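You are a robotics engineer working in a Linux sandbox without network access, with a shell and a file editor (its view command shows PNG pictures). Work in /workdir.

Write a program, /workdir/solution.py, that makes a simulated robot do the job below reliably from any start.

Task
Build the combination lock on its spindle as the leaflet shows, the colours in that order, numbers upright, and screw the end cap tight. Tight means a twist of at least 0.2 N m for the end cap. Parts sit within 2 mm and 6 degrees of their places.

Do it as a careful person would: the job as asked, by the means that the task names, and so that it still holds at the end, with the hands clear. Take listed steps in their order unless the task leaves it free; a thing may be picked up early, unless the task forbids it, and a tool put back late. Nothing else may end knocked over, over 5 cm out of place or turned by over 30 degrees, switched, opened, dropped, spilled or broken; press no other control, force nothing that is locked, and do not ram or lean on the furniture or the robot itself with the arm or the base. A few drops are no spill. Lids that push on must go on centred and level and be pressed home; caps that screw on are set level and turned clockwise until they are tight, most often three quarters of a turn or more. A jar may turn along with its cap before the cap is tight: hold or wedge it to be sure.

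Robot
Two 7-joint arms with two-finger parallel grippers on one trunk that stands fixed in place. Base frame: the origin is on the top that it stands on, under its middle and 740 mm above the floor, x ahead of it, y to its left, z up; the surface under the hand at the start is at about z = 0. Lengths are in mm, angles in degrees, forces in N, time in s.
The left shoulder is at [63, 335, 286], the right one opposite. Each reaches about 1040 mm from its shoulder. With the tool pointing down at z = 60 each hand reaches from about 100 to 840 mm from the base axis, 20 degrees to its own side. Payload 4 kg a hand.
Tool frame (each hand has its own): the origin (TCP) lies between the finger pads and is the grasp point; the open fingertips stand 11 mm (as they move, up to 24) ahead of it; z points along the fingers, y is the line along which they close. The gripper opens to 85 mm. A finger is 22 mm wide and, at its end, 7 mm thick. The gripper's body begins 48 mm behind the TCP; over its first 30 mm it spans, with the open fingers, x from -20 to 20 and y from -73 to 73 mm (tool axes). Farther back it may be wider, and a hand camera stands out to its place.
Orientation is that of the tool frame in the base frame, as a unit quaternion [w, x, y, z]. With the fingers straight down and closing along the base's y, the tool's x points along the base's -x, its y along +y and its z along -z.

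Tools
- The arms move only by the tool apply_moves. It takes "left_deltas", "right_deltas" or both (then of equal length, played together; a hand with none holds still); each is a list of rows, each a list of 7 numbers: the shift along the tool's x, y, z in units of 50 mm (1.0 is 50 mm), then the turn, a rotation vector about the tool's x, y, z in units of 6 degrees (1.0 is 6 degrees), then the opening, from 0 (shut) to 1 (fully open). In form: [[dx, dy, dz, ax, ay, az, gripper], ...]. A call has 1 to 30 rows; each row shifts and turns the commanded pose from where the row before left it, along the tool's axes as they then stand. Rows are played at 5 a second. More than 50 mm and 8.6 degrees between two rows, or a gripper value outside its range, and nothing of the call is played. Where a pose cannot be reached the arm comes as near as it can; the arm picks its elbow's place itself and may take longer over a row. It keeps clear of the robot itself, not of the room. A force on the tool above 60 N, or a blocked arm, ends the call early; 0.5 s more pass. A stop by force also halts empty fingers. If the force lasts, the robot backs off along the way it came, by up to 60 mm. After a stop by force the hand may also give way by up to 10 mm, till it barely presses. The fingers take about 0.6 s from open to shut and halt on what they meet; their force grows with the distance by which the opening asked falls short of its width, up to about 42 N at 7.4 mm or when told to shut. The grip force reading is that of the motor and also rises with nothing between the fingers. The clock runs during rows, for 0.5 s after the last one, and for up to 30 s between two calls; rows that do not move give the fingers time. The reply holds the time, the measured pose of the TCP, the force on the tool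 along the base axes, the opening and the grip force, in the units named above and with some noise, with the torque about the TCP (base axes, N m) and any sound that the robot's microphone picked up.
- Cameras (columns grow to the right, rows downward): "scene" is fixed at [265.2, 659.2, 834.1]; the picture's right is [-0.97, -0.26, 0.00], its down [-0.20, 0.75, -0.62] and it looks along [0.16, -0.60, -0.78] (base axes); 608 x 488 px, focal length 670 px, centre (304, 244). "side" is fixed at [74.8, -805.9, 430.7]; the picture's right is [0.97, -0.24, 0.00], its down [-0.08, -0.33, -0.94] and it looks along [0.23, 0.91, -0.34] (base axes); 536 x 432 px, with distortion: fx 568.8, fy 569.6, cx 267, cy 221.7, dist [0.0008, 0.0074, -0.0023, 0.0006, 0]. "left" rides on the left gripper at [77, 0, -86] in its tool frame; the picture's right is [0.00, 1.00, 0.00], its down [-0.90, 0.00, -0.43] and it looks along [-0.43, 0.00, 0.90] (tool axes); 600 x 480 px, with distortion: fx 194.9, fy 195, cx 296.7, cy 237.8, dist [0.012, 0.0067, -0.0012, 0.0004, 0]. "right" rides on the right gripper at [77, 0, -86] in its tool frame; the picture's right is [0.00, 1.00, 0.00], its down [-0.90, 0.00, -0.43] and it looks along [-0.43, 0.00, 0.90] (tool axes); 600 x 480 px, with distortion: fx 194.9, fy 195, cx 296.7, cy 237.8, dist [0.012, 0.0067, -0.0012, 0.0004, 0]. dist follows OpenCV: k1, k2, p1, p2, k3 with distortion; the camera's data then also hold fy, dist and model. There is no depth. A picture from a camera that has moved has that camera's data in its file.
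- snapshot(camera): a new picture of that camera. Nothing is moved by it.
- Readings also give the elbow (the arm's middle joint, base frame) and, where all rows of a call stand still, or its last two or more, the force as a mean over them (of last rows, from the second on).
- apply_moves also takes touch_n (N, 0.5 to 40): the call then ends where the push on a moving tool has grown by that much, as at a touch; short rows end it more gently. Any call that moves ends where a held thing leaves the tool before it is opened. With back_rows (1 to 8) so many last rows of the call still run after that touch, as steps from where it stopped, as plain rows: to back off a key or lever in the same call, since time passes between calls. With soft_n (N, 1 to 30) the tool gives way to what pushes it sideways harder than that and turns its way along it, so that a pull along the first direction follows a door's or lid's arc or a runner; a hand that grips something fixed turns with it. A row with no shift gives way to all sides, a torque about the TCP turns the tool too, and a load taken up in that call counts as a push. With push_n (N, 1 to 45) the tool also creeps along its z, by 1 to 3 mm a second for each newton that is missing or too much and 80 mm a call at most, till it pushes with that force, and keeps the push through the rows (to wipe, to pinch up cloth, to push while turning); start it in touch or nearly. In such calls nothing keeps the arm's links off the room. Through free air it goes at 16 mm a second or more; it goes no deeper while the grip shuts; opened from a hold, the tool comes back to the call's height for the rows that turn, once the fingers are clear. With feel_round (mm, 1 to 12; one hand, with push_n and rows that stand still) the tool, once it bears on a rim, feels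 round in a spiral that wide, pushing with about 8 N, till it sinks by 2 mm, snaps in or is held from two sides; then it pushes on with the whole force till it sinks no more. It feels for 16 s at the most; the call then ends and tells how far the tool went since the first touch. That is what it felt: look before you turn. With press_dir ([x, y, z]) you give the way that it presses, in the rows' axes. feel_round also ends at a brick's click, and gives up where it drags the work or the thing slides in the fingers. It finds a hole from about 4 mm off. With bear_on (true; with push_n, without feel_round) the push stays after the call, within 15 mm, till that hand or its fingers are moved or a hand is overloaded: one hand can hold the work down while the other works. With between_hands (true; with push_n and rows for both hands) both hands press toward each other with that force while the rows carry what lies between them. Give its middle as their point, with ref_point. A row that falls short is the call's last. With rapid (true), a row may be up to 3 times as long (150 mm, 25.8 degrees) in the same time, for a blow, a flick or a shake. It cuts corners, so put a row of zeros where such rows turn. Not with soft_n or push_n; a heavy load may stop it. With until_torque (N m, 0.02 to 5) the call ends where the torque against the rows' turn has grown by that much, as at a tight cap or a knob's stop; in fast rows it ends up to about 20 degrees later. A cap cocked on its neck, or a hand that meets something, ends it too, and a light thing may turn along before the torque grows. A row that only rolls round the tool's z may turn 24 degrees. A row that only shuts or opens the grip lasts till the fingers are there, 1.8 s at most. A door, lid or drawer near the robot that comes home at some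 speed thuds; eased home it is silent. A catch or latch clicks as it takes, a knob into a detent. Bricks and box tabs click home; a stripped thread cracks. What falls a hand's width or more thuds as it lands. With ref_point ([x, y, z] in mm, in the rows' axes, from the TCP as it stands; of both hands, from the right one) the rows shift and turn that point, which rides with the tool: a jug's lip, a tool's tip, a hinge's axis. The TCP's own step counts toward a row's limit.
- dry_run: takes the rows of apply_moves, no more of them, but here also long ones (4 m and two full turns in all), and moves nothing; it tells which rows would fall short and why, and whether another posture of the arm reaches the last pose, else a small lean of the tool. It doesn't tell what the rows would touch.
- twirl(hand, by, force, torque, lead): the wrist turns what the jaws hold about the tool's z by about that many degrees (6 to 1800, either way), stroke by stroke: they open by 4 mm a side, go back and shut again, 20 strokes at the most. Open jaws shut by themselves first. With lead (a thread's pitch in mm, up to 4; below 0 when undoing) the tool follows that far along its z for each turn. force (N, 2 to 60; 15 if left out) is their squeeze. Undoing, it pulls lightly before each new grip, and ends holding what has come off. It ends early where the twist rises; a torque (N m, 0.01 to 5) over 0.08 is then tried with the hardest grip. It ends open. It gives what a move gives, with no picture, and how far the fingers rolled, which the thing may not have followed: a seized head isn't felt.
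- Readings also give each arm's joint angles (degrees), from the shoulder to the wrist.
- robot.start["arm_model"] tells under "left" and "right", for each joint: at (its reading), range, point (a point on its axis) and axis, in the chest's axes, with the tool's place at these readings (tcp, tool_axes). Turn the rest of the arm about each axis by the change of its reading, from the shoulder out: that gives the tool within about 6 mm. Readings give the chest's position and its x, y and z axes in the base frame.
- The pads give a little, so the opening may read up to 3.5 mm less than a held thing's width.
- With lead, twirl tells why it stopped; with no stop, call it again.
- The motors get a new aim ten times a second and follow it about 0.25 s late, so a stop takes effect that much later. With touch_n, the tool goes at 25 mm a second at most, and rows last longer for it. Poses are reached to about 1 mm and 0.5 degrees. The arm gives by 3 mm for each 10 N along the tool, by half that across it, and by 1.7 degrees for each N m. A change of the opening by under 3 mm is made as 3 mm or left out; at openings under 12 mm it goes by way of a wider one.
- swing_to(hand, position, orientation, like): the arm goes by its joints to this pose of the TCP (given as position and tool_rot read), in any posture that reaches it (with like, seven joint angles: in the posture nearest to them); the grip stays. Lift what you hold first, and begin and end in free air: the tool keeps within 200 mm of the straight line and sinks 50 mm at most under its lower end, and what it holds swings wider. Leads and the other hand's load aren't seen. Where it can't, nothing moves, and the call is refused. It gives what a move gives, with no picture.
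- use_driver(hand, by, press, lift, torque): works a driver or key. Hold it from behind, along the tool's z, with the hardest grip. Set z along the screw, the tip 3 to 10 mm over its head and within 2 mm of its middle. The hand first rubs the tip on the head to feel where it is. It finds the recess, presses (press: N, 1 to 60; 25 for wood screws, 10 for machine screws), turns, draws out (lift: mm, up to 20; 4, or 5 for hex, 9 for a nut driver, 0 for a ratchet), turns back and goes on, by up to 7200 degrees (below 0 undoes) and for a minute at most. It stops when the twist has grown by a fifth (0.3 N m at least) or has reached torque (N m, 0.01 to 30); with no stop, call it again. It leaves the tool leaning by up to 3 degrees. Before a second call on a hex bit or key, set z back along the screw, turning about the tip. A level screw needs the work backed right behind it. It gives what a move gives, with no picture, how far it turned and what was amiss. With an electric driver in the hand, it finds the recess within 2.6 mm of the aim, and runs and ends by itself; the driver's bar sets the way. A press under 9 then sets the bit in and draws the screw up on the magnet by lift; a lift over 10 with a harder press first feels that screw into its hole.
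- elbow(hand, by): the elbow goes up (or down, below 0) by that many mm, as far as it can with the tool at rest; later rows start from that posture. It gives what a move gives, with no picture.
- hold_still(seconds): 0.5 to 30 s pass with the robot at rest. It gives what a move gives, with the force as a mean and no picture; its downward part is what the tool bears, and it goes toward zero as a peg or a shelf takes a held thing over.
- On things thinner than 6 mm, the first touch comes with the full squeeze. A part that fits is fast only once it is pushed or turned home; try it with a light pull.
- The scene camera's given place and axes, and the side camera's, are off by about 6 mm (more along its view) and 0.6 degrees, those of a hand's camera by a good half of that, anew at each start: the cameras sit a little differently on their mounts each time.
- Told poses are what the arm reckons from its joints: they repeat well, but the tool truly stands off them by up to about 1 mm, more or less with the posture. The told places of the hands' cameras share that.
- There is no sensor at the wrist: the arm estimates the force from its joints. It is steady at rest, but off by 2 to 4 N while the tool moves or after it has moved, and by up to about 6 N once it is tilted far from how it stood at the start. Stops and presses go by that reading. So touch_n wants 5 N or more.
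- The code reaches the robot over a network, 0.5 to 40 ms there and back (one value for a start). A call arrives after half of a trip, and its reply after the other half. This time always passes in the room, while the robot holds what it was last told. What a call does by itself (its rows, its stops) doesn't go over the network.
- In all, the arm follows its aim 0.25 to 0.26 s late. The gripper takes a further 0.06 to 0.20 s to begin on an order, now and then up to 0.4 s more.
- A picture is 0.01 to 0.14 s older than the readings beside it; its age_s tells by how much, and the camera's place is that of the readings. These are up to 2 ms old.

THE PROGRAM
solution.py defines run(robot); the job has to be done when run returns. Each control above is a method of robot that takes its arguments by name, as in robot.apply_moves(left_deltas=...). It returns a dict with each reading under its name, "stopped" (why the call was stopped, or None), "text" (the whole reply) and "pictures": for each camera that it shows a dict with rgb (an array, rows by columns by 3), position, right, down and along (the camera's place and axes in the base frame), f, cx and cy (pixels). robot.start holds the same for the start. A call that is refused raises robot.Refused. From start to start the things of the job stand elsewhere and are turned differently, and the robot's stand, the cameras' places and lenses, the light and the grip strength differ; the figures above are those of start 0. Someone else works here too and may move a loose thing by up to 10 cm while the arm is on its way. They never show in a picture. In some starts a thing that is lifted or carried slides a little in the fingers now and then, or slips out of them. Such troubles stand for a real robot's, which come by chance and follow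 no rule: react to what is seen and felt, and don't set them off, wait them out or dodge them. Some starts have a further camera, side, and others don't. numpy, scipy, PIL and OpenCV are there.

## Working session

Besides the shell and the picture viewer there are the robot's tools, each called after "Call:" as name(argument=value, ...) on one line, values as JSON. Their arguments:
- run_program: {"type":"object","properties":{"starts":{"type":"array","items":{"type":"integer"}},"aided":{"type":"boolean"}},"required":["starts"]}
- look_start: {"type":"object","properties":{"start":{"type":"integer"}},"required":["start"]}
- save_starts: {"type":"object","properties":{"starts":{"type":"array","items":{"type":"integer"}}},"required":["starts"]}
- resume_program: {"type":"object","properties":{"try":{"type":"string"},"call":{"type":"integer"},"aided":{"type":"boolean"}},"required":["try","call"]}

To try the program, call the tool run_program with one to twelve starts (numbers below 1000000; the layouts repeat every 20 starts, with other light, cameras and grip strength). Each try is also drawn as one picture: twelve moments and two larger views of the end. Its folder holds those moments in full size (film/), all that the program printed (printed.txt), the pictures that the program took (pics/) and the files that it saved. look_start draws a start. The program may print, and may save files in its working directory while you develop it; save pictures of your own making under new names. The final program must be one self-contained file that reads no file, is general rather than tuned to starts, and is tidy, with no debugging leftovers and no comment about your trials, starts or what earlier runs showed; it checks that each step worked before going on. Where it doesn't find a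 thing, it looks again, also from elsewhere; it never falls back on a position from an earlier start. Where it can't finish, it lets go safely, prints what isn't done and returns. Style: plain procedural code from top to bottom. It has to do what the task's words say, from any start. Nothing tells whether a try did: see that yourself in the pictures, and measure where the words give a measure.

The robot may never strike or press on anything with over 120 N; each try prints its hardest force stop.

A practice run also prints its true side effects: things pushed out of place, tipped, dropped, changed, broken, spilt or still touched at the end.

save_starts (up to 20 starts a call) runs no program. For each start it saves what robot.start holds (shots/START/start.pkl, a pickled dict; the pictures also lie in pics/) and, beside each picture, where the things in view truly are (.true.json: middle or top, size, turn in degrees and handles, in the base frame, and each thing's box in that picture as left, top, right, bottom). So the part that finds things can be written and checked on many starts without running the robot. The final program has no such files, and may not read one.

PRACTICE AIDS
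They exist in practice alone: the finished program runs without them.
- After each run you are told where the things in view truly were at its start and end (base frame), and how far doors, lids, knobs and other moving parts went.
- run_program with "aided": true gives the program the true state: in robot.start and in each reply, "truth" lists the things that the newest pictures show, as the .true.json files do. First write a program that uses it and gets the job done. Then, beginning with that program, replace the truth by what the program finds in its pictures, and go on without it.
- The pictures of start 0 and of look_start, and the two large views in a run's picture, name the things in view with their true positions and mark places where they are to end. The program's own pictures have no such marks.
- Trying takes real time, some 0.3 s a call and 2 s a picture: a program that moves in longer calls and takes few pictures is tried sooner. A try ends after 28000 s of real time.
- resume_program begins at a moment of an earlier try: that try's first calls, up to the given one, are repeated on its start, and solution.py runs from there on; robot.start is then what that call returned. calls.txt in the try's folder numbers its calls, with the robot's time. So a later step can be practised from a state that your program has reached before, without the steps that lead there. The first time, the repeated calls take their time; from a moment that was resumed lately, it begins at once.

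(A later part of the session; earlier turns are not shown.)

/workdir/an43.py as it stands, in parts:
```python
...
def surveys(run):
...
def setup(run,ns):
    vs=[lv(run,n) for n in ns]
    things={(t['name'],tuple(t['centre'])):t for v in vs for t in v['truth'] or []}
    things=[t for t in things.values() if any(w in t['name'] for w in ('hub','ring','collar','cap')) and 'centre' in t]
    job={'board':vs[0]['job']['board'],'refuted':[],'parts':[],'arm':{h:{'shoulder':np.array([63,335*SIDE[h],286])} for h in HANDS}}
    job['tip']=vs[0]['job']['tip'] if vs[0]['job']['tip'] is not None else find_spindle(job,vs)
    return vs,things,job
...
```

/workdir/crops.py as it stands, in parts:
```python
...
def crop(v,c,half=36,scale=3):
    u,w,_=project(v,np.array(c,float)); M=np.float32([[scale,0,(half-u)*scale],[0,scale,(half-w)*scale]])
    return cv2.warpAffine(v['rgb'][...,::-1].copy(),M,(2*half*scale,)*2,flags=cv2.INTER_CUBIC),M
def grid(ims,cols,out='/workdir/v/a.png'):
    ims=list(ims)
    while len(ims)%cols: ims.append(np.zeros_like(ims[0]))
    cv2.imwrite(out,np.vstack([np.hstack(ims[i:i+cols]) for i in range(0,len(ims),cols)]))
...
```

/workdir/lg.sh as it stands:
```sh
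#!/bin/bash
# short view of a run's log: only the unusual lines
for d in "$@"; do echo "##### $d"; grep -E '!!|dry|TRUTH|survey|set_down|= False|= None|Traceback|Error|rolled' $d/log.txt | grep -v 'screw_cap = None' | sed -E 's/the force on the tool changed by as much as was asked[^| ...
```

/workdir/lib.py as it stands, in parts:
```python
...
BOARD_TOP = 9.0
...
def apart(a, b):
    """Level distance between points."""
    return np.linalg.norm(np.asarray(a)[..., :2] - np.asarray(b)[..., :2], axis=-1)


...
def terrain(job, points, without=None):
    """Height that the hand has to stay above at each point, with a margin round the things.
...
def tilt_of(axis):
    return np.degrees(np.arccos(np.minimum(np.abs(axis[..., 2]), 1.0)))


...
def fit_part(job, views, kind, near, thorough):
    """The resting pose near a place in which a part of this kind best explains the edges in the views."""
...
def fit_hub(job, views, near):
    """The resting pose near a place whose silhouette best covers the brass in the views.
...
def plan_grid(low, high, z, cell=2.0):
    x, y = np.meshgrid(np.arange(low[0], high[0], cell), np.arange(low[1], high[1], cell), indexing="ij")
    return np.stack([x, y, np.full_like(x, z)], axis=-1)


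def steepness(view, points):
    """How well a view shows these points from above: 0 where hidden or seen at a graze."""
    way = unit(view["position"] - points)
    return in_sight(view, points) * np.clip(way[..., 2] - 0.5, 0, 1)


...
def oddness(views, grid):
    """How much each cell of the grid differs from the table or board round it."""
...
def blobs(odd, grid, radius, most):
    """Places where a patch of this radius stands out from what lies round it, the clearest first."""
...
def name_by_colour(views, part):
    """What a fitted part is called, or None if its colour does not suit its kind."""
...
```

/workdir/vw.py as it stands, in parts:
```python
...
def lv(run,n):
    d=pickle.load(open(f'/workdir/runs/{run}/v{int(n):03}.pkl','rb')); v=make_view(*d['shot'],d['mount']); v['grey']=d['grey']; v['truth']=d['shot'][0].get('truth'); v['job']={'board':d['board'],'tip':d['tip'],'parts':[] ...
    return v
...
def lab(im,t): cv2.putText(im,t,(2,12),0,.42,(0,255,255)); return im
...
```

```bash
cd /workdir; ./lg.sh runs/019_start23 runs/019_start33 runs/019_start34 runs/019_start35 runs/019_start37 | grep -v -E 'is_upside_down|twirl|fingers rolled|< set_down|touch' | cut -c1-150
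```

```text
##### runs/019_start23
   0.0 survey (call 0)
   6.6 !! call 1 swing_to left:  | [430.1 560.  349.8] F [0.7, -1.2, 1.4] open 85.2 
 642.4   TRUTH new green number ring [127.0, -249.0, 9.0] tilt 10
 648.6 < take = None
 655.6 TRUTH new green number ring [107.0, -207.0, 6.0] tilt 0
 665.5 examine  right <green [ 149.3 -291.3   12.3] tilt 20 s 0.68> ([ 157.15 -293.62   29.37], h-16/l-48) = False
 665.5 survey (call 549)
##### runs/019_start33
   0.0 survey (call 0)
 321.8 > set_down  right <yellow [ 235.1 -374.    15.9] tilt 0 s 0.83> [ 8.57 -0.   22.43] -40.00
 336.9 TRUTH new yellow number ring [418.0, -349.0, 15.0] tilt 0
 501.8 > set_down  right <red [ 201.  -116.2   13.2] tilt 21 s 0.64> [-2.01  0.   21.53] 28.29
 515.9 TRUTH new red number ring [358.0, -122.0, 15.0] tilt 0
 625.0   !! call 527 left: the held thing left the tool; the commanded pose is now the meas | [280.5  22.7 196.3] F [-0.2, 0.0, 0.6] open 0.0 thud
 625.0   travel  left [259.73 -83.5  180.79] h10/l33 = False
 625.0 < take_aim = None
 626.9   survey (call 529)
 637.1   TRUTH new code hub [279.0, 17.0, 15.0] tilt 0
 667.0 < put_back = None
##### runs/019_start34
   0.0 survey (call 0)
 266.4 > set_down  left <hub [196.3 159.5   6. ] tilt 0 s 0.82> [ 8.57 -0.   23.63] -40.00
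 286.8 TRUTH new code hub [233.0, 150.0, 15.0] tilt 0
 286.8 TRUTH new code hub [282.0, 56.0, 15.0] tilt 0
 345.0 > set_down  right <yellow [ 197.3 -262.7   11.3] tilt 19 s 0.64> [ 6.04  0.   18.44] -51.00
 363.8 TRUTH new yellow number ring [383.0, -149.0, 15.0] tilt 0
 455.9 examine  left <hub [216.3  85.5  17.8] tilt 18 s 0.62> ([219.05  82.75  37.92], h-45/l-24) = False
 455.9 survey (call 381)
 738.9 > set_down  right <green [ 282.3 -388.6   15.2] tilt 0 s 0.57> [ 9.6  -0.   21.35] -18.00
 754.0 TRUTH new green number ring [417.0, -389.0, 15.0] tilt 0
 858.5 > set_down  left <hub [ 195.3 -107.5    6. ] tilt 0 s 0.66> [ 0.   0.  22.2] 0.00
 888.5 TRUTH new code hub [236.0, 6.0, 15.0] tilt 0
##### runs/019_start35
   0.0 survey (call 0)
   7.1 !! call 2 swing_to left:  | [430.  559.9 349.3] F [-2.5, 0.5, 0.2] open 85.2 
 456.1 > set_down  right <red [205.8 -70.2  13.2] tilt 26 s 0.75> [-2.01  0.   21.51] 33.66
 471.4 TRUTH new red number ring [356.0, -73.0, 15.0] tilt 0
 744.6 > set_down  right <orange [ 201.1 -211.3   12.4] tilt 20 s 0.76> [ 6.04  0.   18.44] -52.27
 762.1 TRUTH new orange number ring [386.0, -169.0, 15.0] tilt 0
##### runs/019_start37
   0.0 survey (call 0)
   7.5 !! call 2 swing_to right:  | [ 429.9 -560.2  350.7] F [-0.6, 1.6, -0.1] open 85.1 
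 341.8 > set_down  right <yellow [ 207.9 -375.9   13.4] tilt 22 s 0.40> [ 7.93 -0.   21.46] -53.51
 359.4 TRUTH new yellow number ring [401.0, -342.0, 15.0] tilt 0
 514.1 > set_down  right <red [ 299.9 -379.7   14.5] tilt 0 s 0.75> [-4.3  -0.   22.84] 16.00
 524.5 TRUTH new red number ring [419.0, -354.0, 15.0] tilt 0
 622.0 > set_down  left <hub [475.8 133.5  11.7] tilt 45 s 0.86> [ 0.    0.   23.03] -44.56
 641.5 TRUTH new code hub [381.0, 152.0, 15.0] tilt 0
 689.1 < take = None
 719.6 > set_down  right <green [194.9 -21.   10.6] tilt 17 s 0.77> [ 4.62 -0.   18.73] -40.58
 736.2 TRUTH new green number ring [348.0, -66.0, 15.0] tilt 0
 892.6   > set_down  right <spacer [395.  -26.8  19.3] tilt 0 s 0.79> [-6.2   0.   18.69] 33.00
 900.4 < put_back = None
 904.3 TRUTH new spacer ring [345.0, -66.0, 11.0] tilt 0
 927.5 survey (call 824)
 965.9 survey (call 866)
1107.3 < take = None
```

```bash
cd /workdir; awk '$1>1073 && $1<1400' runs/019_start36/log.txt | cut -c1-330 | grep -v -E 'mounts|plan_grasp'; echo; awk '$1>577 && $1<760' runs/019_start36/log.txt | grep -E 'take|!!|refit'| cut -c1-230
```

```text
1073.4 < take = None
1098.0 identify  (view120, view121) [379.16 -60.44  10.86] (spacer) True = (<spacer [378.8 -58.7  11.3] tilt 0 s 0.80>)
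1098.0 examine  right <spacer [378.8 -58.7  11.3] tilt 0 s 0.80> ([379.16 -60.44  32.92], h105/l0) = True
1098.0 > take  <spacer [378.8 -58.7  11.3] tilt 0 s 0.80> <plan right [378.8 -58.7  32.9] h105/l0 direct True ll 0 s 46>
1102.2   refit view122 <spacer [378.8 -58.7  11.3] tilt 0 s 0.80> (3, 3, 0.30, 1, 1, 1) .. = ([378.39 -58.74  11.34], [0. 0. 1.], 0.76)
1107.5 < take = [ 0.   0.  21.6]
1107.5 > take_aim  right <spacer [378.8 -58.7  11.3] tilt 0 s 0.80> [ 0.   0.  21.6]
1109.5   !! call 900 apply_moves right: stopped in row 8 (right hand): the held thing left the tool; the commanded pose is now the meas | [ 348.9 -133.5  175.2] F [2.4, 1.5, -0.1] open 0.0 thud
1109.5   travel  right [ 329.08 -182.76  173.6 ] h130/l0 = False
1109.5 < take_aim = None
1109.5 > put_back  right <spacer [378.8 -58.7  11.3] tilt 0 s 0.80> [ 0.   0.  21.6] 0.00
1111.5   survey (call 902)
1115.2   TRUTH new spacer ring [352.0, -137.0, 23.0] tilt 132
1145.4   fit_hub  (view130) [ 505.71 -500.28   15.  ] = <None [ 497.7 -509.3   10.5] tilt 90 s 0.44>
1145.4   fit_hub  (view130) [ 225.71 -498.28   15.  ] = <None [ 234.7 -507.3   12.1] tilt 58 s 0.51>
1145.4   identify  (view129, view130) [ 205.71 -388.28   15.  ] {'hub'} False = (<hub [ 202.7 -379.3   10.7] tilt 32 s 0.13>)
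1145.4   fit_hub  (view130) [ 261.71 -500.28   15.  ] = <None [ 269.7 -509.3   10.5] tilt 90 s 0.31>
1145.4   identify  (view129, view130) [ 203.71 -366.28   15.  ] {'hub'} False = (<hub [ 205.7 -375.3   16.9] tilt 32 s 0.45>)
1145.4   identify  (view129, view130) [ 457.71 -426.28   15.  ] {'hub'} False = (<hub [ 457.7 -426.3   16. ] tilt 0 s 0.00>)
1145.4   fit_hub  (view130) [ 337.71 -500.28   15.  ] = <None [ 334.7 -509.3   10.5] tilt 90 s 0.31>
1145.4   fit_hub  (view130) [ 367.71 -500.28   15.  ] = <None [ 361.7 -509.3   12.1] tilt 58 s 0.33>
1145.4   fit_hub  (view130) [ 415.71 -500.28   15.  ] = <None [ 411.7 -509.3   12.1] tilt 58 s 0.33>
1145.4   identify  (view129, view130) [ 257.71 -386.28   15.  ] {'hub'} False = (<hub [ 257.7 -386.3   16. ] tilt 0 s 0.00>)
1145.4   fit_hub  (view130) [ 465.71 -500.28   15.  ] = <None [ 462.7 -509.3   12.1] tilt 58 s 0.34>
1145.4   identify  (view129, view130) [ 223.71 -430.28   15.  ] {'hub'} False = ()
1145.4   identify  (view129, view130) [ 205.71 -378.28   15.  ] {'cap', 'ring', 'spacer', 'collar'} False = (<orange [ 205.4 -380.6   13.9] tilt 25 s 0.80>)
1145.4   identify  (view129, view130) [ 453.71 -422.28   15.  ] {'cap', 'ring', 'spacer', 'collar'} False = ()
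1145.4   identify  (view129, view130) [ 263.71 -384.28   15.  ] {'cap', 'ring', 'spacer', 'collar'} False = ()
1145.4   identify  (view129, view130) [ 223.71 -426.28   15.  ] {'cap', 'ring', 'spacer', 'collar'} False = ()
1145.4   fit_hub  (view130) [ 505.71 -500.28   15.  ] = <None [ 497.7 -509.3   10.5] tilt 90 s 0.44>
1145.4   fit_hub  (view130) [ 225.71 -498.28   15.  ] = <None [ 234.7 -507.3   12.1] tilt 58 s 0.51>
1145.4   fit_hub  (view130) [ 261.71 -500.28   15.  ] = <None [ 269.7 -509.3   10.5] tilt 90 s 0.31>
1145.4   fit_hub  (view130) [ 505.71 -500.28   15.  ] = <None [ 497.7 -509.3   10.5] tilt 90 s 0.44>
1145.4   fit_hub  (view130) [ 225.71 -498.28   15.  ] = <None [ 234.7 -507.3   12.1] tilt 58 s 0.51>
1145.4   fit_hub  (view130) [ 261.71 -500.28   15.  ] = <None [ 269.7 -509.3   10.5] tilt 90 s 0.31>
1145.4   identify  (view129, view130) [ 457.71 -426.28   15.  ] {'hub'} True = (<hub [ 457.7 -426.3   16. ] tilt 0 s 0.00>)
1145.4   fit_hub  (view130) [ 337.71 -500.28   15.  ] = <None [ 334.7 -509.3   10.5] tilt 90 s 0.31>
1145.4   fit_hub  (view130) [ 367.71 -500.28   15.  ] = <None [ 361.7 -509.3   12.1] tilt 58 s 0.33>
1145.4   fit_hub  (view130) [ 415.71 -500.28   15.  ] = <None [ 411.7 -509.3   12.1] tilt 58 s 0.33>
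1145.4   identify  (view129, view130) [ 257.71 -386.28   15.  ] {'hub'} True = (<hub [ 257.7 -386.3   16. ] tilt 0 s 0.00>)
1145.4   fit_hub  (view130) [ 465.71 -500.28   15.  ] = <None [ 462.7 -509.3   12.1] tilt 58 s 0.34>
1145.4   identify  (view129, view130) [ 223.71 -430.28   15.  ] {'hub'} True = ()
1145.4   identify  (view129, view130) [ 453.71 -422.28   15.  ] set() True = ()
1145.4   identify  (view129, view130) [ 263.71 -384.28   15.  ] set() True = ()
1145.4   identify  (view129, view130) [ 223.71 -426.28   15.  ] set() True = ()
1145.4     <orange [ 205.4 -380.6   13.9] tilt 25 s 0.80> <cap [ 342.7 -121.2   19. ] tilt 0 s 0.53> <spacer [ 228.5 -138.1   24.9] tilt 79 s 0.52> <collar [ 443.8 -165.3   15.5] tilt 0 s 0.48>
1145.4 < put_back = None
1188.0 identify  (view131, view132) [ 228.47 -138.13   24.89] (spacer) True = (<spacer [ 218.7 -139.3   20.2] tilt 51 s 0.37>)
1188.0 examine  left <spacer [ 218.7 -139.3   20.2] tilt 51 s 0.37> ([ 226.25 -137.74   43.83], h170/l-16) = True
1188.0 > take  <spacer [ 218.7 -139.3   20.2] tilt 51 s 0.37> <plan left [ 211.8 -139.9   37. ] h-175/l0 direct False ll -51 s 29>
1193.2   refit view133 <spacer [ 218.7 -139.3   20.2] tilt 51 s 0.37> (3, 3, 0.30, 1, 1, 1) .. = ([ 216.1  -139.24   20.19], [0.78 0.   0.62], 0.31)
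1199.2 < take = None
1215.4 identify  (view134, view135) [ 218.73 -139.28   20.19] (spacer) True = (<spacer [ 222.9 -139.8   24.2] tilt 88 s 0.49>)
1215.4 examine  left <spacer [ 222.9 -139.8   24.2] tilt 88 s 0.49> ([ 213.67 -136.96   39.27], h-25/l18) = True
1215.4 > take  <spacer [ 222.9 -139.8   24.2] tilt 88 s 0.49> <plan left [ 208.5 -138.5   41.5] h175/l-48 direct False ll 44 s 28>
1229.7   refit view136 <spacer [ 222.9 -139.8   24.2] tilt 88 s 0.49> (3, 3, 0.30, 1, 1, 1) .. = ([ 224.34 -142.38   24.24], [ 1.   -0.01  0.04], 0.23)
1236.9 < take = None
1258.9 identify  (view137, view138) [ 222.95 -139.81   24.23] (spacer) True = (<spacer [ 220.4 -147.8   24.8] tilt 89 s 0.34>)
1258.9 examine  right <spacer [ 220.4 -147.8   24.8] tilt 89 s 0.34> ([ 217.05 -137.02   43.51], h155/l-24) = True
1258.9 > take  <spacer [ 220.4 -147.8   24.8] tilt 89 s 0.34> <plan right [ 207.3 -146.5   39.5] h-6/l60 direct False ll -31 s 20>
1272.4   refit view139 <spacer [ 220.4 -147.8   24.8] tilt 89 s 0.34> (3, 3, 0.30, 1, 1, 1) .. = ([ 217.9  -148.11   24.83], [ 1.   -0.01  0.01], 0.34)
1278.4 < take = None
1290.1 !! call 1024 swing_to right:  | [ 429.6 -559.4  349.8] F [3.1, 0.7, 1.0] open 46.4 
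1308.5 identify  (view140, view141) [ 220.4  -147.79   24.82] (spacer) True = (<spacer [ 217.1 -139.3   17. ] tilt 32 s 0.33>)
1308.5 examine  left <spacer [ 217.1 -139.3   17. ] tilt 32 s 0.33> ([ 206.   -146.36   42.1 ], h-6/l48) = True
1308.5 > take  <spacer [ 217.1 -139.3   17. ] tilt 32 s 0.33> <plan left [ 211.1 -136.9   36.3] h-22/l24 direct False ll 53 s 23>
1312.3   refit view142 <spacer [ 217.1 -139.3   17. ] tilt 32 s 0.33> (3, 3, 0.30, 1, 1, 1) .. = ([ 219.82 -139.69   17.02], [0.52 0.03 0.85], 0.24)
1318.1 < take = None
1334.5 identify  (view143, view144) [ 217.12 -139.28   17.02] (spacer) True = (<spacer [ 215.5 -134.5   23.4] tilt 89 s 0.50>)
1334.5 examine  left <spacer [ 215.5 -134.5   23.4] tilt 89 s 0.50> ([ 212.81 -137.56   35.62], h158/l-12) = True
1334.5 > take  <spacer [ 215.5 -134.5   23.4] tilt 89 s 0.50> <plan left [ 209.2 -132.6   42.7] h163/l-24 direct False ll 64 s 19>
1341.3   refit view145 <spacer [ 215.5 -134.5   23.4] tilt 89 s 0.50> (3, 3, 0.30, 1, 1, 1) .. = ([ 214.35 -132.9    23.42], [-1.   -0.    0.03], 0.23)
1348.9 < take = None
1373.8 identify  (view146, view147) [ 215.47 -134.53   23.4 ] (spacer) True = (<spacer [ 217.6 -130.9   24. ] tilt 88 s 0.32>)
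1373.8 examine  right <spacer [ 217.6 -130.9   24. ] tilt 88 s 0.32> ([ 209.56 -131.77   42.68], h155/l-24) = True
1373.8 > take  <spacer [ 217.6 -130.9   24. ] tilt 88 s 0.32> <plan right [ 214.8 -128.8   43.3] h142/l-24 direct False ll 64 s 34>
1379.4   refit view148 <spacer [ 217.6 -130.9   24. ] tilt 88 s 0.32> (3, 3, 0.30, 1, 1, 1) .. = ([ 215.42 -130.69   23.99], [-0.89  0.46  0.04], 0.21)
1386.6 < take = None
1393.5 identify  (view149, view150) [ 217.64 -130.95   23.98] (spacer) True = ()
1393.5 examine  right <spacer [ 217.6 -130.9   24. ] tilt 88 s 0.32> ([ 213.68 -125.76   43.26], h127/l-24) = False
1393.5 survey (call 1110)

 626.2 > take  <spacer [379.1 -58.7  11.8] tilt 0 s 0.79> <plan right [379.1 -58.7  32.9] h75/l0 direct True ll 0 s 54>
 629.1   refit view72 <spacer [379.1 -58.7  11.8] tilt 0 s 0.79> (3, 3, 0.30, 1, 1, 1) .. = ([378.7  -58.27  11.81], [-0. -0.  1.], 0.75)
 635.8 < take = None
 654.9 > take  <spacer [395.5  41.6  18.7] tilt 0 s 0.81> <plan left [396.8  46.4  37.7] h-105/l33 direct True ll 33 s 53>
 660.8   refit view75 <spacer [395.5  41.6  18.7] tilt 0 s 0.81> (3, 3, 0.30, 1, 1, 1) .. = ([395.44  41.76  18.72], [-0. -0.  1.], 0.79)
 666.9   !! call 505 apply_moves left: stopped in row 4 (left hand): the held thing left the tool; the commanded pose is now the measu | [396.   47.   67.9] F [-0.7, 1.0, 1.1] open 0.0 
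 669.3 < take = None
 691.1 > take  <spacer [394.4 -25.5  18.7] tilt 0 s 0.82> <plan right [395.7 -30.3  37.7] h105/l33 direct True ll 33 s 52>
 696.5   refit view78 <spacer [394.4 -25.5  18.7] tilt 0 s 0.82> (3, 3, 0.30, 1, 1, 1) .. = ([394.18 -24.54  18.74], [-0.  0.  1.], 0.77)
 702.0   !! call 539 apply_moves right: stopped in row 4 (right hand): the held thing left the tool; the commanded pose is now the meas | [395.3 -29.7  66.9] F [1.3, -0.1, -1.2] open 0.0 
 704.5 < take = None
 715.0 > take  <spacer [378.6 -58.8  11.2] tilt 0 s 0.86> <plan right [378.6 -58.8  32.9] h45/l0 direct True ll 0 s 50>
 717.0   refit view81 <spacer [378.6 -58.8  11.2] tilt 0 s 0.86> (3, 3, 0.30, 1, 1, 1) .. = ([378.73 -58.79  11.21], [0. 0. 1.], 0.74)
 721.1   !! call 560 apply_moves right: stopped in row 6 (right hand): the force on the tool changed by as much as was asked; the comma | [379.6 -59.7  38.4] F [0.7, 0.2, 2.5] open 46.4 
 723.1 < take = None
 741.8 > take  <spacer [396.6 -26.   18. ] tilt 0 s 0.78> <plan left [396.6 -21.   37.1] h-90/l33 direct True ll 33 s 49>
 748.0   refit view84 <spacer [396.6 -26.   18. ] tilt 0 s 0.78> (3, 3, 0.30, 1, 1, 1) .. = ([396.1  -25.51  18.07], [ 0. -0.  1.], 0.79)
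 752.9 < take = [-6.2   0.   18.69]
 752.9 > take_aim  left <spacer [396.6 -26.   18. ] tilt 0 s 0.78> [-6.2   0.   18.69]
 757.7   refit view85 <spacer [ 309.1 -129.6  153.2] tilt 0 s 0.78> (2, 2, 0.50, 1, 1, 1) .. = ([ 308.79 -129.95  153.28], [-0.  0.  1.], 0.66)
 757.7 < take_aim = ([ 289.73 -130.4   158.42], h180/l33)
```

```bash
cd /workdir; awk '$1>620 && $1<790' runs/019_start23/log.txt | cut -c1-230 | grep -v -E 'mounts' | head -30; echo; awk '$1>875 && $1<1140' runs/019_start37/log.txt | cut -c1-280 | grep -v -E 'mounts|plan_grasp|examine'
```

```text
 636.3 identify  (view63, view64) [ 150.98 -291.93    9.38] (ring) True = (<green [ 149.3 -291.3   12.3] tilt 20 s 0.68>)
 636.3 examine  right <green [ 149.3 -291.3   12.3] tilt 20 s 0.68> ([ 158.71 -290.47   30.59], h11/l-40) = True
 636.3 plan_grasp  <green [ 149.3 -291.3   12.3] tilt 20 s 0.68> (right) = <plan right [ 157.  -289.9   30.5] h11/l-40 direct False ll -60 s 31>
 636.3 > take  <green [ 149.3 -291.3   12.3] tilt 20 s 0.68> <plan right [ 157.  -289.9   30.5] h11/l-40 direct False ll -60 s 31>
 642.4   TRUTH new green number ring [127.0, -249.0, 9.0] tilt 10
 642.4   refit view65 <green [ 149.3 -291.3   12.3] tilt 20 s 0.68> (3, 3, 0.30, 1, 1, 1) .. = ([ 148.83 -291.66   12.33], [-0.35 -0.    0.94], 0.21)
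 648.6 < take = None
 655.6 TRUTH new green number ring [107.0, -207.0, 6.0] tilt 0
 665.5 identify  (view66, view67) [ 149.25 -291.3    12.31] (ring) True = ()
 665.5 examine  right <green [ 149.3 -291.3   12.3] tilt 20 s 0.68> ([ 157.15 -293.62   29.37], h-16/l-48) = False
 665.5 survey (call 549)
 709.3 identify  (view74, view75) [ 457.58 -397.     15.  ] {'hub'} False = ()
 709.3 identify  (view74, view75) [ 175.58 -397.     15.  ] {'hub'} False = ()
 709.3 identify  (view74, view75) [ 369.58 -397.     15.  ] {'hub'} False = ()
 709.3 identify  (view74, view75) [ 225.58 -397.     15.  ] {'hub'} False = ()
 709.3 identify  (view74, view75) [ 305.58 -397.     15.  ] {'hub'} False = ()
 709.3 identify  (view70, view71) [407.58 335.    15.  ] {'hub'} False = ()
 709.3 identify  (view70, view71) [169.58 339.    15.  ] {'hub'} False = ()
 709.3 identify  (view74, view75) [ 453.58 -397.     15.  ] {'cap', 'collar', 'spacer', 'ring'} False = (<green [ 453.1 -403.1   17.6] tilt 89 s 0.24>)
 709.3 identify  (view74, view75) [ 181.58 -397.     15.  ] {'cap', 'collar', 'spacer', 'ring'} False = (<green [ 184.9 -399.    17.8] tilt 81 s -0.04>)
 709.3 identify  (view74, view75) [ 377.58 -397.     15.  ] {'cap', 'collar', 'spacer', 'ring'} False = (<green [ 377.2 -398.1   18.7] tilt 87 s 0.09>)
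 709.3 identify  (view74, view75) [ 219.58 -395.     15.  ] {'cap', 'collar', 'spacer', 'ring'} False = (<green [ 216.7 -398.8   19.3] tilt 83 s -0.16>)
 709.3 identify  (view74, view75) [ 303.58 -397.     15.  ] {'cap', 'collar', 'spacer', 'ring'} False = (<green [ 301.6 -400.9   18.6] tilt 88 s -0.18>)
 709.3 identify  (view70, view71) [405.58 337.    15.  ] {'cap', 'collar', 'spacer', 'ring'} False = (<cap [403.7 341.5  15.7] tilt 96 s 0.35>)
 709.3 identify  (view70, view71) [175.58 337.    15.  ] {'cap', 'collar', 'spacer', 'ring'} False = (<cap [173.8 342.2  15.5] tilt 94 s 0.36>, <collar [174.  342.5  17.4] tilt 90 s 0.31>, <spacer [173.2 341.2  15.7] tilt 80 s 0.3
 709.3 identify  (view70, view71) [359.58 337.    15.  ] {'cap', 'collar', 'spacer', 'ring'} False = (<cap [359.  339.7  17.6] tilt 84 s 0.32>)
 709.3 identify  (view70, view71) [229.58 337.    15.  ] {'cap', 'collar', 'spacer', 'ring'} False = (<cap [226.4 341.1  15.9] tilt 96 s 0.28>, <collar [233.8 338.1  18.1] tilt 86 s 0.27>)
 709.3 identify  (view74, view75) [ 457.58 -397.     15.  ] set() True = ()
 709.3 identify  (view74, view75) [ 175.58 -397.     15.  ] set() True = ()
 709.3 identify  (view74, view75) [ 453.58 -397.     15.  ] set() True = ()

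 877.7   !! call 774 apply_moves right: stopped in row 4 (right hand): the force on the tool changed by as much as was asked; the comma | [ 279.1 -127.7  144. ] F [2.3, 3.2, 2.3] open 33.2 
 877.7   sink  right [ 279.88 -128.8   158.76] h-50/l33 106.20 1 = 123.74
 881.8   !! call 779 apply_moves right: stopped in row 4 (right hand): the force on the tool changed by as much as was asked; the comma | [ 281.1 -128.7  144.1] F [1.3, 1.8, 2.6] open 33.2 
 881.8   sink  right [ 281.08 -129.67  158.76] h-50/l33 106.20 1 = 123.84
 885.9   !! call 784 apply_moves right: stopped in row 4 (right hand): the force on the tool changed by as much as was asked; the comma | [ 282.  -128.8  144. ] F [-1.0, 2.7, 2.2] open 33.2 
 885.9   sink  right [ 282.56 -129.67  158.76] h-50/l33 106.20 1 = 123.74
 889.9   !! call 789 apply_moves right: stopped in row 3 (right hand): the force on the tool changed by as much as was asked; the comma | [ 283.8 -127.9  143.7] F [-1.0, 1.3, 1.6] open 33.2 
 889.9   sink  right [ 283.76 -128.8   158.76] h-50/l33 106.20 1 = 123.44
 889.9 < thread = 123.44
 889.9 > put_back  right <spacer [395.  -26.8  19.3] tilt 0 s 0.79> [-6.2   0.   18.69] 33.00
 892.6   > set_down  right <spacer [395.  -26.8  19.3] tilt 0 s 0.79> [-6.2   0.   18.69] 33.00
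 900.4   < set_down = None
 900.4 < put_back = None
 904.3 TRUTH new spacer ring [345.0, -66.0, 11.0] tilt 0
 905.9 identify  (view88, view89) [346.78 -66.05  10.5 ] (spacer) True = (<spacer [345.  -65.9  10.9] tilt 0 s 0.76>)
 905.9 > take  <spacer [345.  -65.9  10.9] tilt 0 s 0.76> <plan right [345.  -65.9  32.9] h-90/l0 direct True ll 0 s 56>
 907.9   refit view90 <spacer [345.  -65.9  10.9] tilt 0 s 0.76> (3, 3, 0.30, 1, 1, 1) .. = ([344.83 -66.05  10.95], [ 0. -0.  1.], 0.56)
 913.9 < take = [ 0.    0.   21.98]
 913.9 > take_aim  right <spacer [345.  -65.9  10.9] tilt 0 s 0.76> [ 0.    0.   21.98]
 916.3   refit view91 <spacer [241.  -81.4 153. ] tilt 0 s 0.76> (2, 2, 0.50, 1, 1, 1) .. = ([241.19 -82.78 152.98], [ 0. -0.  1.], 0.50)
 916.3   fit_tip  view91 = ([ 284.57 -131.46  138.5 ], 0.66)
 916.3 < take_aim = ([ 284.49 -129.18  161.52], h-50/l0)
 916.3 > thread  right <spacer [345.  -65.9  10.9] tilt 0 s 0.76> [ 284.49 -129.18  161.52] h-50/l0 146.50 106.20 3.00 ..
 923.5   sink  right [ 284.49 -129.18  161.52] h-50/l0 106.20 1 = 105.48
 923.5 < thread = 105.48
 927.5 refit view92 <spacer [ 284.6 -131.5  103.2] tilt 0 s 0.76> (0.70, 0.70, 4, 2, 2, 2) .. = ([ 284.32 -130.84  103.2 ], [-0.  0.  1.], 0.57)
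 927.5 level_on_spindle  right <spacer [345.  -65.9  10.9] tilt 0 s 0.76> 101.70 = 101.70
 927.5 ==== hub (call 824)
 927.5 survey (call 824)
 965.9 identify  (view99, view100) [ 381.78 -405.45   15.  ] {'hub'} False = (<hub [ 381.8 -401.5   20.7] tilt 45 s 0.25>)
 965.9 identify  (view99, view100) [ 371.78 -381.45   15.  ] {'hub'} False = ()
 965.9 identify  (view99, view100) [ 457.78 -425.45   15.  ] {'hub'} False = (<hub [ 457.8 -425.5   16. ] tilt 0 s 0.00>)
 965.9 identify  (view99, view100) [ 221.78 -425.45   15.  ] {'hub'} False = ()
 965.9 identify  (view99, view100) [ 255.78 -385.45   15.  ] {'hub'} False = (<hub [ 255.8 -385.5   16. ] tilt 0 s 0.00>)
 965.9 identify  (view99, view100) [ 507.78 -349.45   15.  ] {'hub'} False = ()
 965.9 identify  (view99, view100) [ 377.78 -393.45   15.  ] {'ring', 'collar', 'cap'} False = (<orange [ 377.8 -394.2   14.9] tilt 0 s 0.85>)
 965.9 identify  (view99, view100) [ 453.78 -421.45   15.  ] {'ring', 'collar', 'cap'} False = ()
 965.9 identify  (view99, view100) [ 223.78 -421.45   15.  ] {'ring', 'collar', 'cap'} False = ()
 965.9 identify  (view99, view100) [ 261.78 -385.45   15.  ] {'ring', 'collar', 'cap'} False = ()
 965.9 identify  (view99, view100) [ 511.78 -353.45   15.  ] {'ring', 'collar', 'cap'} False = (<collar [ 518.5 -353.8   17.5] tilt 79 s 0.30>)
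 965.9 identify  (view99, view100) [ 457.78 -425.45   15.  ] {'hub'} True = (<hub [ 457.8 -425.5   16. ] tilt 0 s 0.00>)
 965.9 identify  (view99, view100) [ 221.78 -425.45   15.  ] {'hub'} True = ()
 965.9 identify  (view99, view100) [ 255.78 -385.45   15.  ] {'hub'} True = (<hub [ 255.8 -385.5   16. ] tilt 0 s 0.00>)
 965.9 identify  (view99, view100) [ 507.78 -349.45   15.  ] {'hub'} True = ()
 965.9 identify  (view99, view100) [ 453.78 -421.45   15.  ] set() True = ()
 965.9 identify  (view99, view100) [ 223.78 -421.45   15.  ] set() True = ()
 965.9 identify  (view99, view100) [ 261.78 -385.45   15.  ] set() True = ()
 965.9 identify  (view99, view100) [ 511.78 -353.45   15.  ] set() True = ()
 965.9   <orange [ 377.8 -394.2   14.9] tilt 0 s 0.85> <cap [ 453.2 -244.9   19. ] tilt 0 s 0.76> <collar [336.9  72.2  14.1] tilt 0 s 0.66>
 965.9 survey (call 866)
1031.5 identify  (view103, view104) [ 373.78 -381.45   15.  ] {'hub'} False = (<hub [ 382.8 -390.5   19.5] tilt 90 s 0.01>)
1031.5 identify  (view103, view104) [ 257.78 -385.45   15.  ] {'hub'} False = (<hub [ 257.8 -385.5   16. ] tilt 0 s 0.00>)
1031.5 identify  (view103, view104) [ 261.78 -383.45   15.  ] {'ring', 'collar', 'cap'} False = ()
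1031.5 identify  (view103, view104) [ 513.78 -353.45   15.  ] {'ring', 'collar', 'cap'} False = (<collar [ 512.9 -350.9   16.7] tilt 79 s 0.31>)
1031.5 identify  (view103, view104) [ 257.78 -385.45   15.  ] {'hub'} True = (<hub [ 257.8 -385.5   16. ] tilt 0 s 0.00>)
1031.5 identify  (view103, view104) [ 261.78 -383.45   15.  ] set() True = ()
1031.5 identify  (view103, view104) [ 513.78 -353.45   15.  ] set() True = ()
1031.5   <orange [ 377.4 -393.9   14.9] tilt 0 s 0.79> <cap [ 452.7 -245.1   19.2] tilt 0 s 0.71> <collar [338.   72.3  14.1] tilt 0 s 0.66> <hub [ 195.8 -182.5    6. ] tilt 0 s 0.31>
1084.1 identify  (view109, view110) [ 195.78 -182.45    6.  ] (hub) True = (<hub [ 194.8 -182.5    6. ] tilt 0 s 0.66>)
1084.1 > take  <hub [ 194.8 -182.5    6. ] tilt 0 s 0.66> <plan left [ 199.5 -185.2   30.9] h150/l33 direct True ll 33 s 42>
1101.1   fit_hub  (view111) [ 194.78 -182.45    6.  ] = <None [ 194.8 -182.5    6. ] tilt 0 s 0.56>
1107.3 < take = None
1131.9 identify  (view112, view113) [ 194.78 -182.45    6.  ] (hub) True = (<hub [ 195.8 -182.5    6. ] tilt 0 s 0.68>)
1131.9 > take  <hub [ 195.8 -182.5    6. ] tilt 0 s 0.68> <plan left [ 190.5 -181.    30.3] h-15/l33 direct True ll 33 s 30>
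1137.8   fit_hub  (view114) [ 195.78 -182.45    6.  ] = <None [ 194.8 -181.5    6. ] tilt 0 s 0.50>
```

```bash
cd /workdir; cat > an50.py <<'E'
from an43 import *
ims=[]
run='019_start36'; S=surveys(run); print(S)
ns=[s for s in S if s[0]>120][0]
vs=[lv(run,n) for n in ns]
for c in ([350,-132,20],[239,-199,15],[222,-138,15]):
    for v in vs: ims.append(lab(crop(v,c,36,2)[0],'%d st%.2f'%(v['n'],steepness(v,np.array(c,float)))))
run='019_start37'; S=surveys(run)
for ns in S[:2]:
    for n in ns:
        v=lv(run,n); c=[195,-182,6]; ims.append(lab(crop(v,c,36,2)[0],'%d st%.2f'%(v['n'],steepness(v,np.array(c,float)))))
grid(ims,8)
E
python3 an50.py; awk '$1>770 && $1<815' runs/019_start37/log.txt | cut -c1-200 | grep -v -E 'mounts|plan_grasp|examine|!!'
```

```text
[[1, 2, 3, 4, 5, 6, 7, 8], [35, 36, 37, 38, 39, 40, 41, 42], [45, 46, 47, 48, 49, 50, 51, 52], [62, 63, 64, 65, 66, 67, 68, 69], [123, 124, 125, 126, 127, 128, 129, 130], [151, 152, 153, 154, 155, 156, 157, 158], [161, 162, 163, 164, 165, 166, 167, 168], [171, 172, 173, 174, 175, 176, 177, 178], [181, 182, 183, 184, 185, 186, 187, 188], [191, 192, 193, 194, 195, 196, 197, 198], [201, 202, 203, 204, 205, 206, 207, 208], [211, 212, 213, 214, 215, 216, 217, 218], [221, 222, 223, 224, 225, 226, 227, 228], [231, 232, 233, 234, 235, 236, 237, 238], [241, 242, 243, 244, 245, 246, 247, 248], [249, 250, 251, 252, 253, 254, 255, 256], [257, 258, 259, 260, 261, 262, 263, 264]]
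 771.8 refit view83 <green [ 284.9 -132.    95.5] tilt 0 s 0.69> (0.70, 0.70, 4, 2, 2, 2) .. = ([ 284.97 -131.96   95.01], [0. 0. 1.], 0.61)
 771.8 level_on_spindle  right <green [347.8 -66.2  15. ] tilt 0 s 0.69> 89.50 = 89.01
 771.8 ==== spacer (call 654)
 779.5 identify  (view84, view85) [395.36 -26.67  18.49] (spacer) True = (<spacer [395.  -26.8  19.3] tilt 0 s 0.79>)
 779.5 > take  <spacer [395.  -26.8  19.3] tilt 0 s 0.79> <plan right [390.2 -25.5  38.3] h-15/l33 direct True ll 33 s 52>
 785.7   refit view86 <spacer [395.  -26.8  19.3] tilt 0 s 0.79> (3, 3, 0.30, 1, 1, 1) .. = ([395.01 -26.6   19.3 ], [ 0. -0.  1.], 0.80)
 792.2 < take = [-6.2   0.   18.69]
 792.2 > take_aim  right <spacer [395.  -26.8  19.3] tilt 0 s 0.79> [-6.2   0.   18.69]
 794.8   refit view87 <spacer [ 267.9 -113.7  152.2] tilt 0 s 0.79> (2, 2, 0.50, 1, 1, 1) .. = ([ 268.24 -113.95  152.24], [ 0. -0.  1.], 0.68)
 794.8   fit_tip  view87 = ([ 284.96 -131.94  138.5 ], 0.49)
 794.8 < take_aim = ([ 281.82 -127.39  158.76], h-50/l33)
 794.8 > thread  right <spacer [395.  -26.8  19.3] tilt 0 s 0.79> [ 281.82 -127.39  158.76] h-50/l33 146.50 106.20 3.00 ..
 800.2   sink  right [ 281.82 -127.39  158.76] h-50/l33 106.20 1 = 125.04
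 804.3   sink  right [ 282.62 -127.39  158.76] h-50/l33 106.20 1 = 124.04
 808.3   sink  right [ 282.22 -126.7   158.76] h-50/l33 106.20 1 = 124.04
 812.6   sink  right [ 281.42 -126.7   158.76] h-50/l33 106.20 1 = 122.54
```

View /workdir/v/a.png

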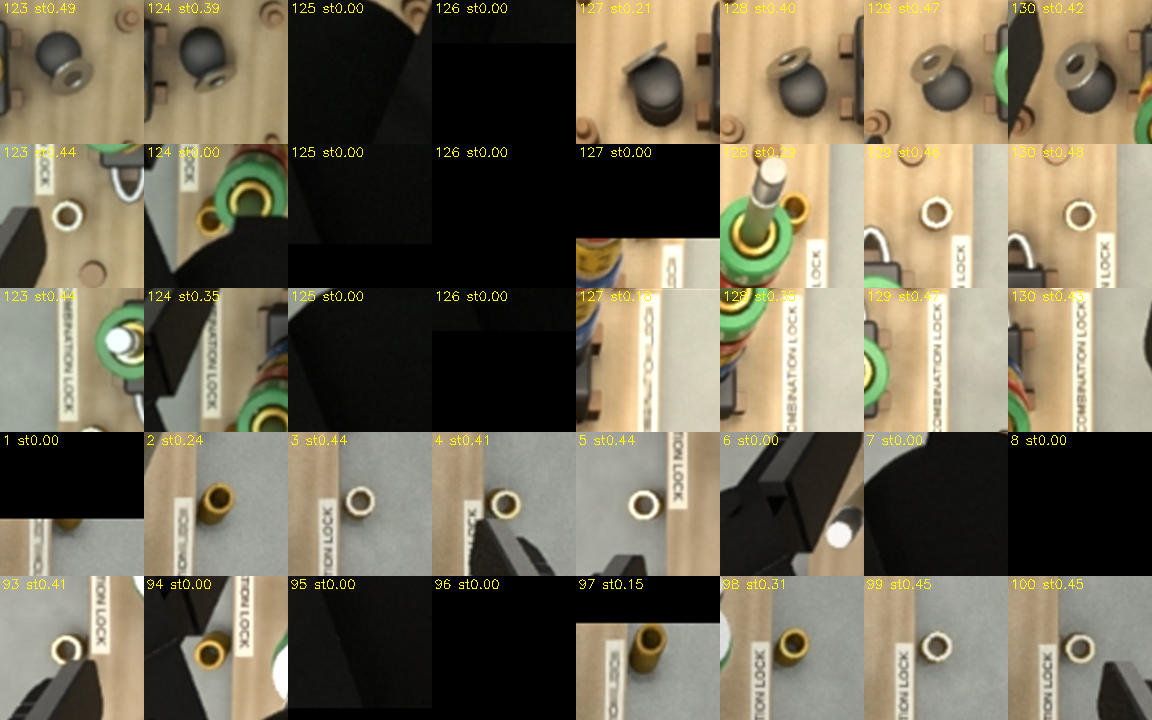

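```bash
cd /workdir; cat > an51.py <<'E'
from an43 import *
import os
def hubs(run,ns):
    vs,things,job=setup(run,ns)
    middle, half = job["board"]["middle"], job["board"]["half"]
    g = plan_grid(middle - half - [130, 130], middle + half + [70, 130], BOARD_TOP + 6)
    odd = oddness(vs, g) * (terrain(dict(job, parts=[]), g) < 60)
    small=blobs(odd, g, 12.0, 40)
    for t in things:
        if 'hub' in t['name'] and t['centre'][2]<30:
            d=apart(small,t['centre']); i=np.argmin(d); near=small[i]
            V=[v for v in vs if steepness(v,near)]
            f=fit_hub(job,V,near); nm=name_by_colour(V,f)
            e=fit_part(job,V,'hub',near,False); ne=name_by_colour(V,e)
            yield t,i,d[i],f,nm,e,ne,len(V)
if __name__=='__main__':
    n=0
    for run in sorted(r for r in os.listdir('runs') if r>='014' and os.path.exists(f'runs/{r}/log.txt')):
        for ns in surveys(run)[:5]:
            for t,i,d,f,nm,e,ne,k in hubs(run,ns):
                n+=1
                if not nm or f['score']<0.5 or d>8: print(run,ns[0],t['centre'],t['tilt'],'rank',i,'d %.0f'%d,'views',k,'sil %.2f'%f['score'],nm,'%.1f'%apart(f['centre'],t['centre']),'T%.0f'%tilt_of(f['axis']),'| edge %.2f'%e['score'],ne,'%.1f'%apart(e['centre'],t['centre']),'T%.0f'%tilt_of(e['axis']))
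    print(n)
E
time python3 an51.py
```

```text
014_start25 1 [153.0, -7.0, 11.0] 48 rank 8 d 3 views 4 sil 0.31 hub 1.4 T58 | edge 0.48 hub 3.6 T71
014_start25 53 [153.0, -8.0, 11.0] 44 rank 1 d 3 views 4 sil 0.44 hub 1.4 T45 | edge 0.58 hub 2.8 T49
014_start28 1 [281.0, -105.0, 15.0] 0 rank 5 d 1 views 6 sil 0.48 hub 1.2 T0 | edge 0.53 hub 2.2 T0
014_start30 1 [187.0, -34.0, 15.0] 0 rank 4 d 1 views 6 sil 0.43 hub 1.1 T0 | edge 0.63 hub 1.0 T0
014_start30 30 [187.0, -34.0, 15.0] 0 rank 3 d 1 views 5 sil 0.31 hub 1.1 T0 | edge 0.63 hub 1.0 T0
015_start12 1 [231.0, -10.0, 15.0] 0 rank 6 d 1 views 6 sil 0.19 hub 0.3 T0 | edge 0.64 hub 0.7 T0
015_start6 1 [226.0, -152.0, 15.0] 0 rank 26 d 1 views 5 sil 0.40 hub 2.1 T0 | edge 0.74 hub 1.9 T0
016_start12 1 [231.0, -10.0, 15.0] 0 rank 6 d 1 views 6 sil 0.22 hub 0.4 T0 | edge 0.67 hub 0.4 T0
016_start14 1 [195.0, -107.0, 6.0] 0 rank 5 d 4 views 4 sil 0.50 hub 1.5 T0 | edge 0.69 hub 1.3 T0
017_start12 1 [231.0, -10.0, 15.0] 0 rank 7 d 1 views 6 sil 0.20 hub 0.3 T0 | edge 0.68 hub 0.3 T0
017_start12 20 [231.0, -10.0, 15.0] 0 rank 6 d 1 views 6 sil 0.30 hub 0.7 T0 | edge 0.69 hub 0.4 T0
017_start12 50 [231.0, -10.0, 15.0] 0 rank 6 d 1 views 6 sil 0.24 hub 1.1 T0 | edge 0.61 hub 0.3 T0
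017_start12 58 [231.0, -10.0, 15.0] 0 rank 7 d 1 views 6 sil 0.20 hub 0.3 T0 | edge 0.65 hub 0.5 T0
017_start12 66 [231.0, -10.0, 15.0] 0 rank 6 d 1 views 6 sil 0.29 hub 0.7 T0 | edge 0.72 hub 0.5 T0
017_start16 64 [239.0, -199.0, 15.0] 0 rank 24 d 4 views 4 sil 0.49 hub 2.2 T0 | edge 0.73 hub 1.9 T0
018_start26 1 [300.0, -66.0, 15.0] 0 rank 14 d 1 views 6 sil 0.35 hub 0.9 T0 | edge 0.57 hub 0.9 T0
018_start26 1 [226.0, -152.0, 15.0] 0 rank 29 d 1 views 5 sil 0.33 hub 2.3 T0 | edge 0.57 hub 1.2 T0
018_start26 33 [300.0, -66.0, 15.0] 0 rank 7 d 1 views 5 sil 0.37 hub 0.9 T0 | edge 0.57 hub 1.2 T0
018_start26 33 [226.0, -152.0, 15.0] 0 rank 20 d 1 views 6 sil 0.42 hub 1.8 T0 | edge 0.57 hub 1.2 T0
018_start32 1 [231.0, -10.0, 15.0] 0 rank 6 d 1 views 6 sil 0.27 hub 1.0 T0 | edge 0.55 hub 1.1 T0
018_start32 75 [231.0, -10.0, 15.0] 0 rank 3 d 1 views 6 sil 0.33 hub 1.5 T0 | edge 0.55 hub 0.7 T0
019_start33 1 [331.0, -174.0, 15.0] 0 rank 8 d 2 views 5 sil 0.48 hub 0.3 T0 | edge 0.61 hub 1.4 T0
019_start33 1 [304.0, -23.0, 15.0] 0 rank 7 d 2 views 6 sil 0.46 hub 1.7 T0 | edge 0.67 hub 2.3 T0
019_start34 1 [236.0, 28.0, 15.0] 0 rank 5 d 2 views 6 sil 0.45 hub 0.9 T0 | edge 0.57 hub 2.6 T0
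019_start34 1 [195.0, -107.0, 6.0] 0 rank 6 d 4 views 4 sil 0.33 hub 1.4 T18 | edge 0.70 hub 2.3 T0
019_start34 52 [195.0, -107.0, 6.0] 0 rank 7 d 3 views 5 sil 0.31 hub 1.5 T0 | edge 0.70 hub 2.4 T0
019_start36 1 [239.0, -199.0, 15.0] 0 rank 14 d 1 views 5 sil 0.32 hub 0.4 T0 | edge 0.65 hub 1.5 T0
019_start36 1 [302.0, -37.0, 15.0] 0 rank 6 d 3 views 6 sil 0.43 hub 0.8 T0 | edge 0.60 hub 2.2 T0
019_start36 35 [239.0, -199.0, 15.0] 0 rank 14 d 1 views 4 sil 0.26 hub 0.4 T0 | edge 0.72 hub 1.4 T0
019_start36 35 [302.0, -37.0, 15.0] 0 rank 3 d 3 views 5 sil 0.46 hub 0.8 T0 | edge 0.60 hub 1.5 T0
019_start36 45 [239.0, -199.0, 15.0] 0 rank 11 d 1 views 4 sil 0.35 hub 0.4 T0 | edge 0.70 hub 1.3 T0
019_start36 45 [302.0, -37.0, 15.0] 0 rank 2 d 3 views 6 sil 0.46 hub 0.8 T0 | edge 0.59 hub 2.3 T0
019_start36 62 [239.0, -199.0, 15.0] 0 rank 13 d 1 views 5 sil 0.25 hub 0.4 T0 | edge 0.62 hub 1.5 T0
019_start36 62 [302.0, -37.0, 15.0] 0 rank 4 d 3 views 6 sil 0.49 hub 0.8 T0 | edge 0.60 hub 2.1 T0
019_start36 123 [239.0, -199.0, 15.0] 0 rank 13 d 1 views 4 sil 0.05 None 0.4 T0 | edge 0.69 hub 1.4 T0
019_start37 1 [195.0, -182.0, 6.0] 0 rank 21 d 5 views 4 sil 0.24 hub 0.5 T0 | edge 0.70 hub 1.2 T0
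019_start37 93 [195.0, -182.0, 6.0] 0 rank 9 d 5 views 5 sil 0.29 hub 1.7 T0 | edge 0.76 hub 1.2 T0
019_start37 101 [195.0, -182.0, 6.0] 0 rank 8 d 5 views 4 sil 0.31 hub 0.9 T0 | edge 0.73 hub 1.0 T0
220
real	3m14.395s
user	3m8.903s
sys	0m3.416s
```

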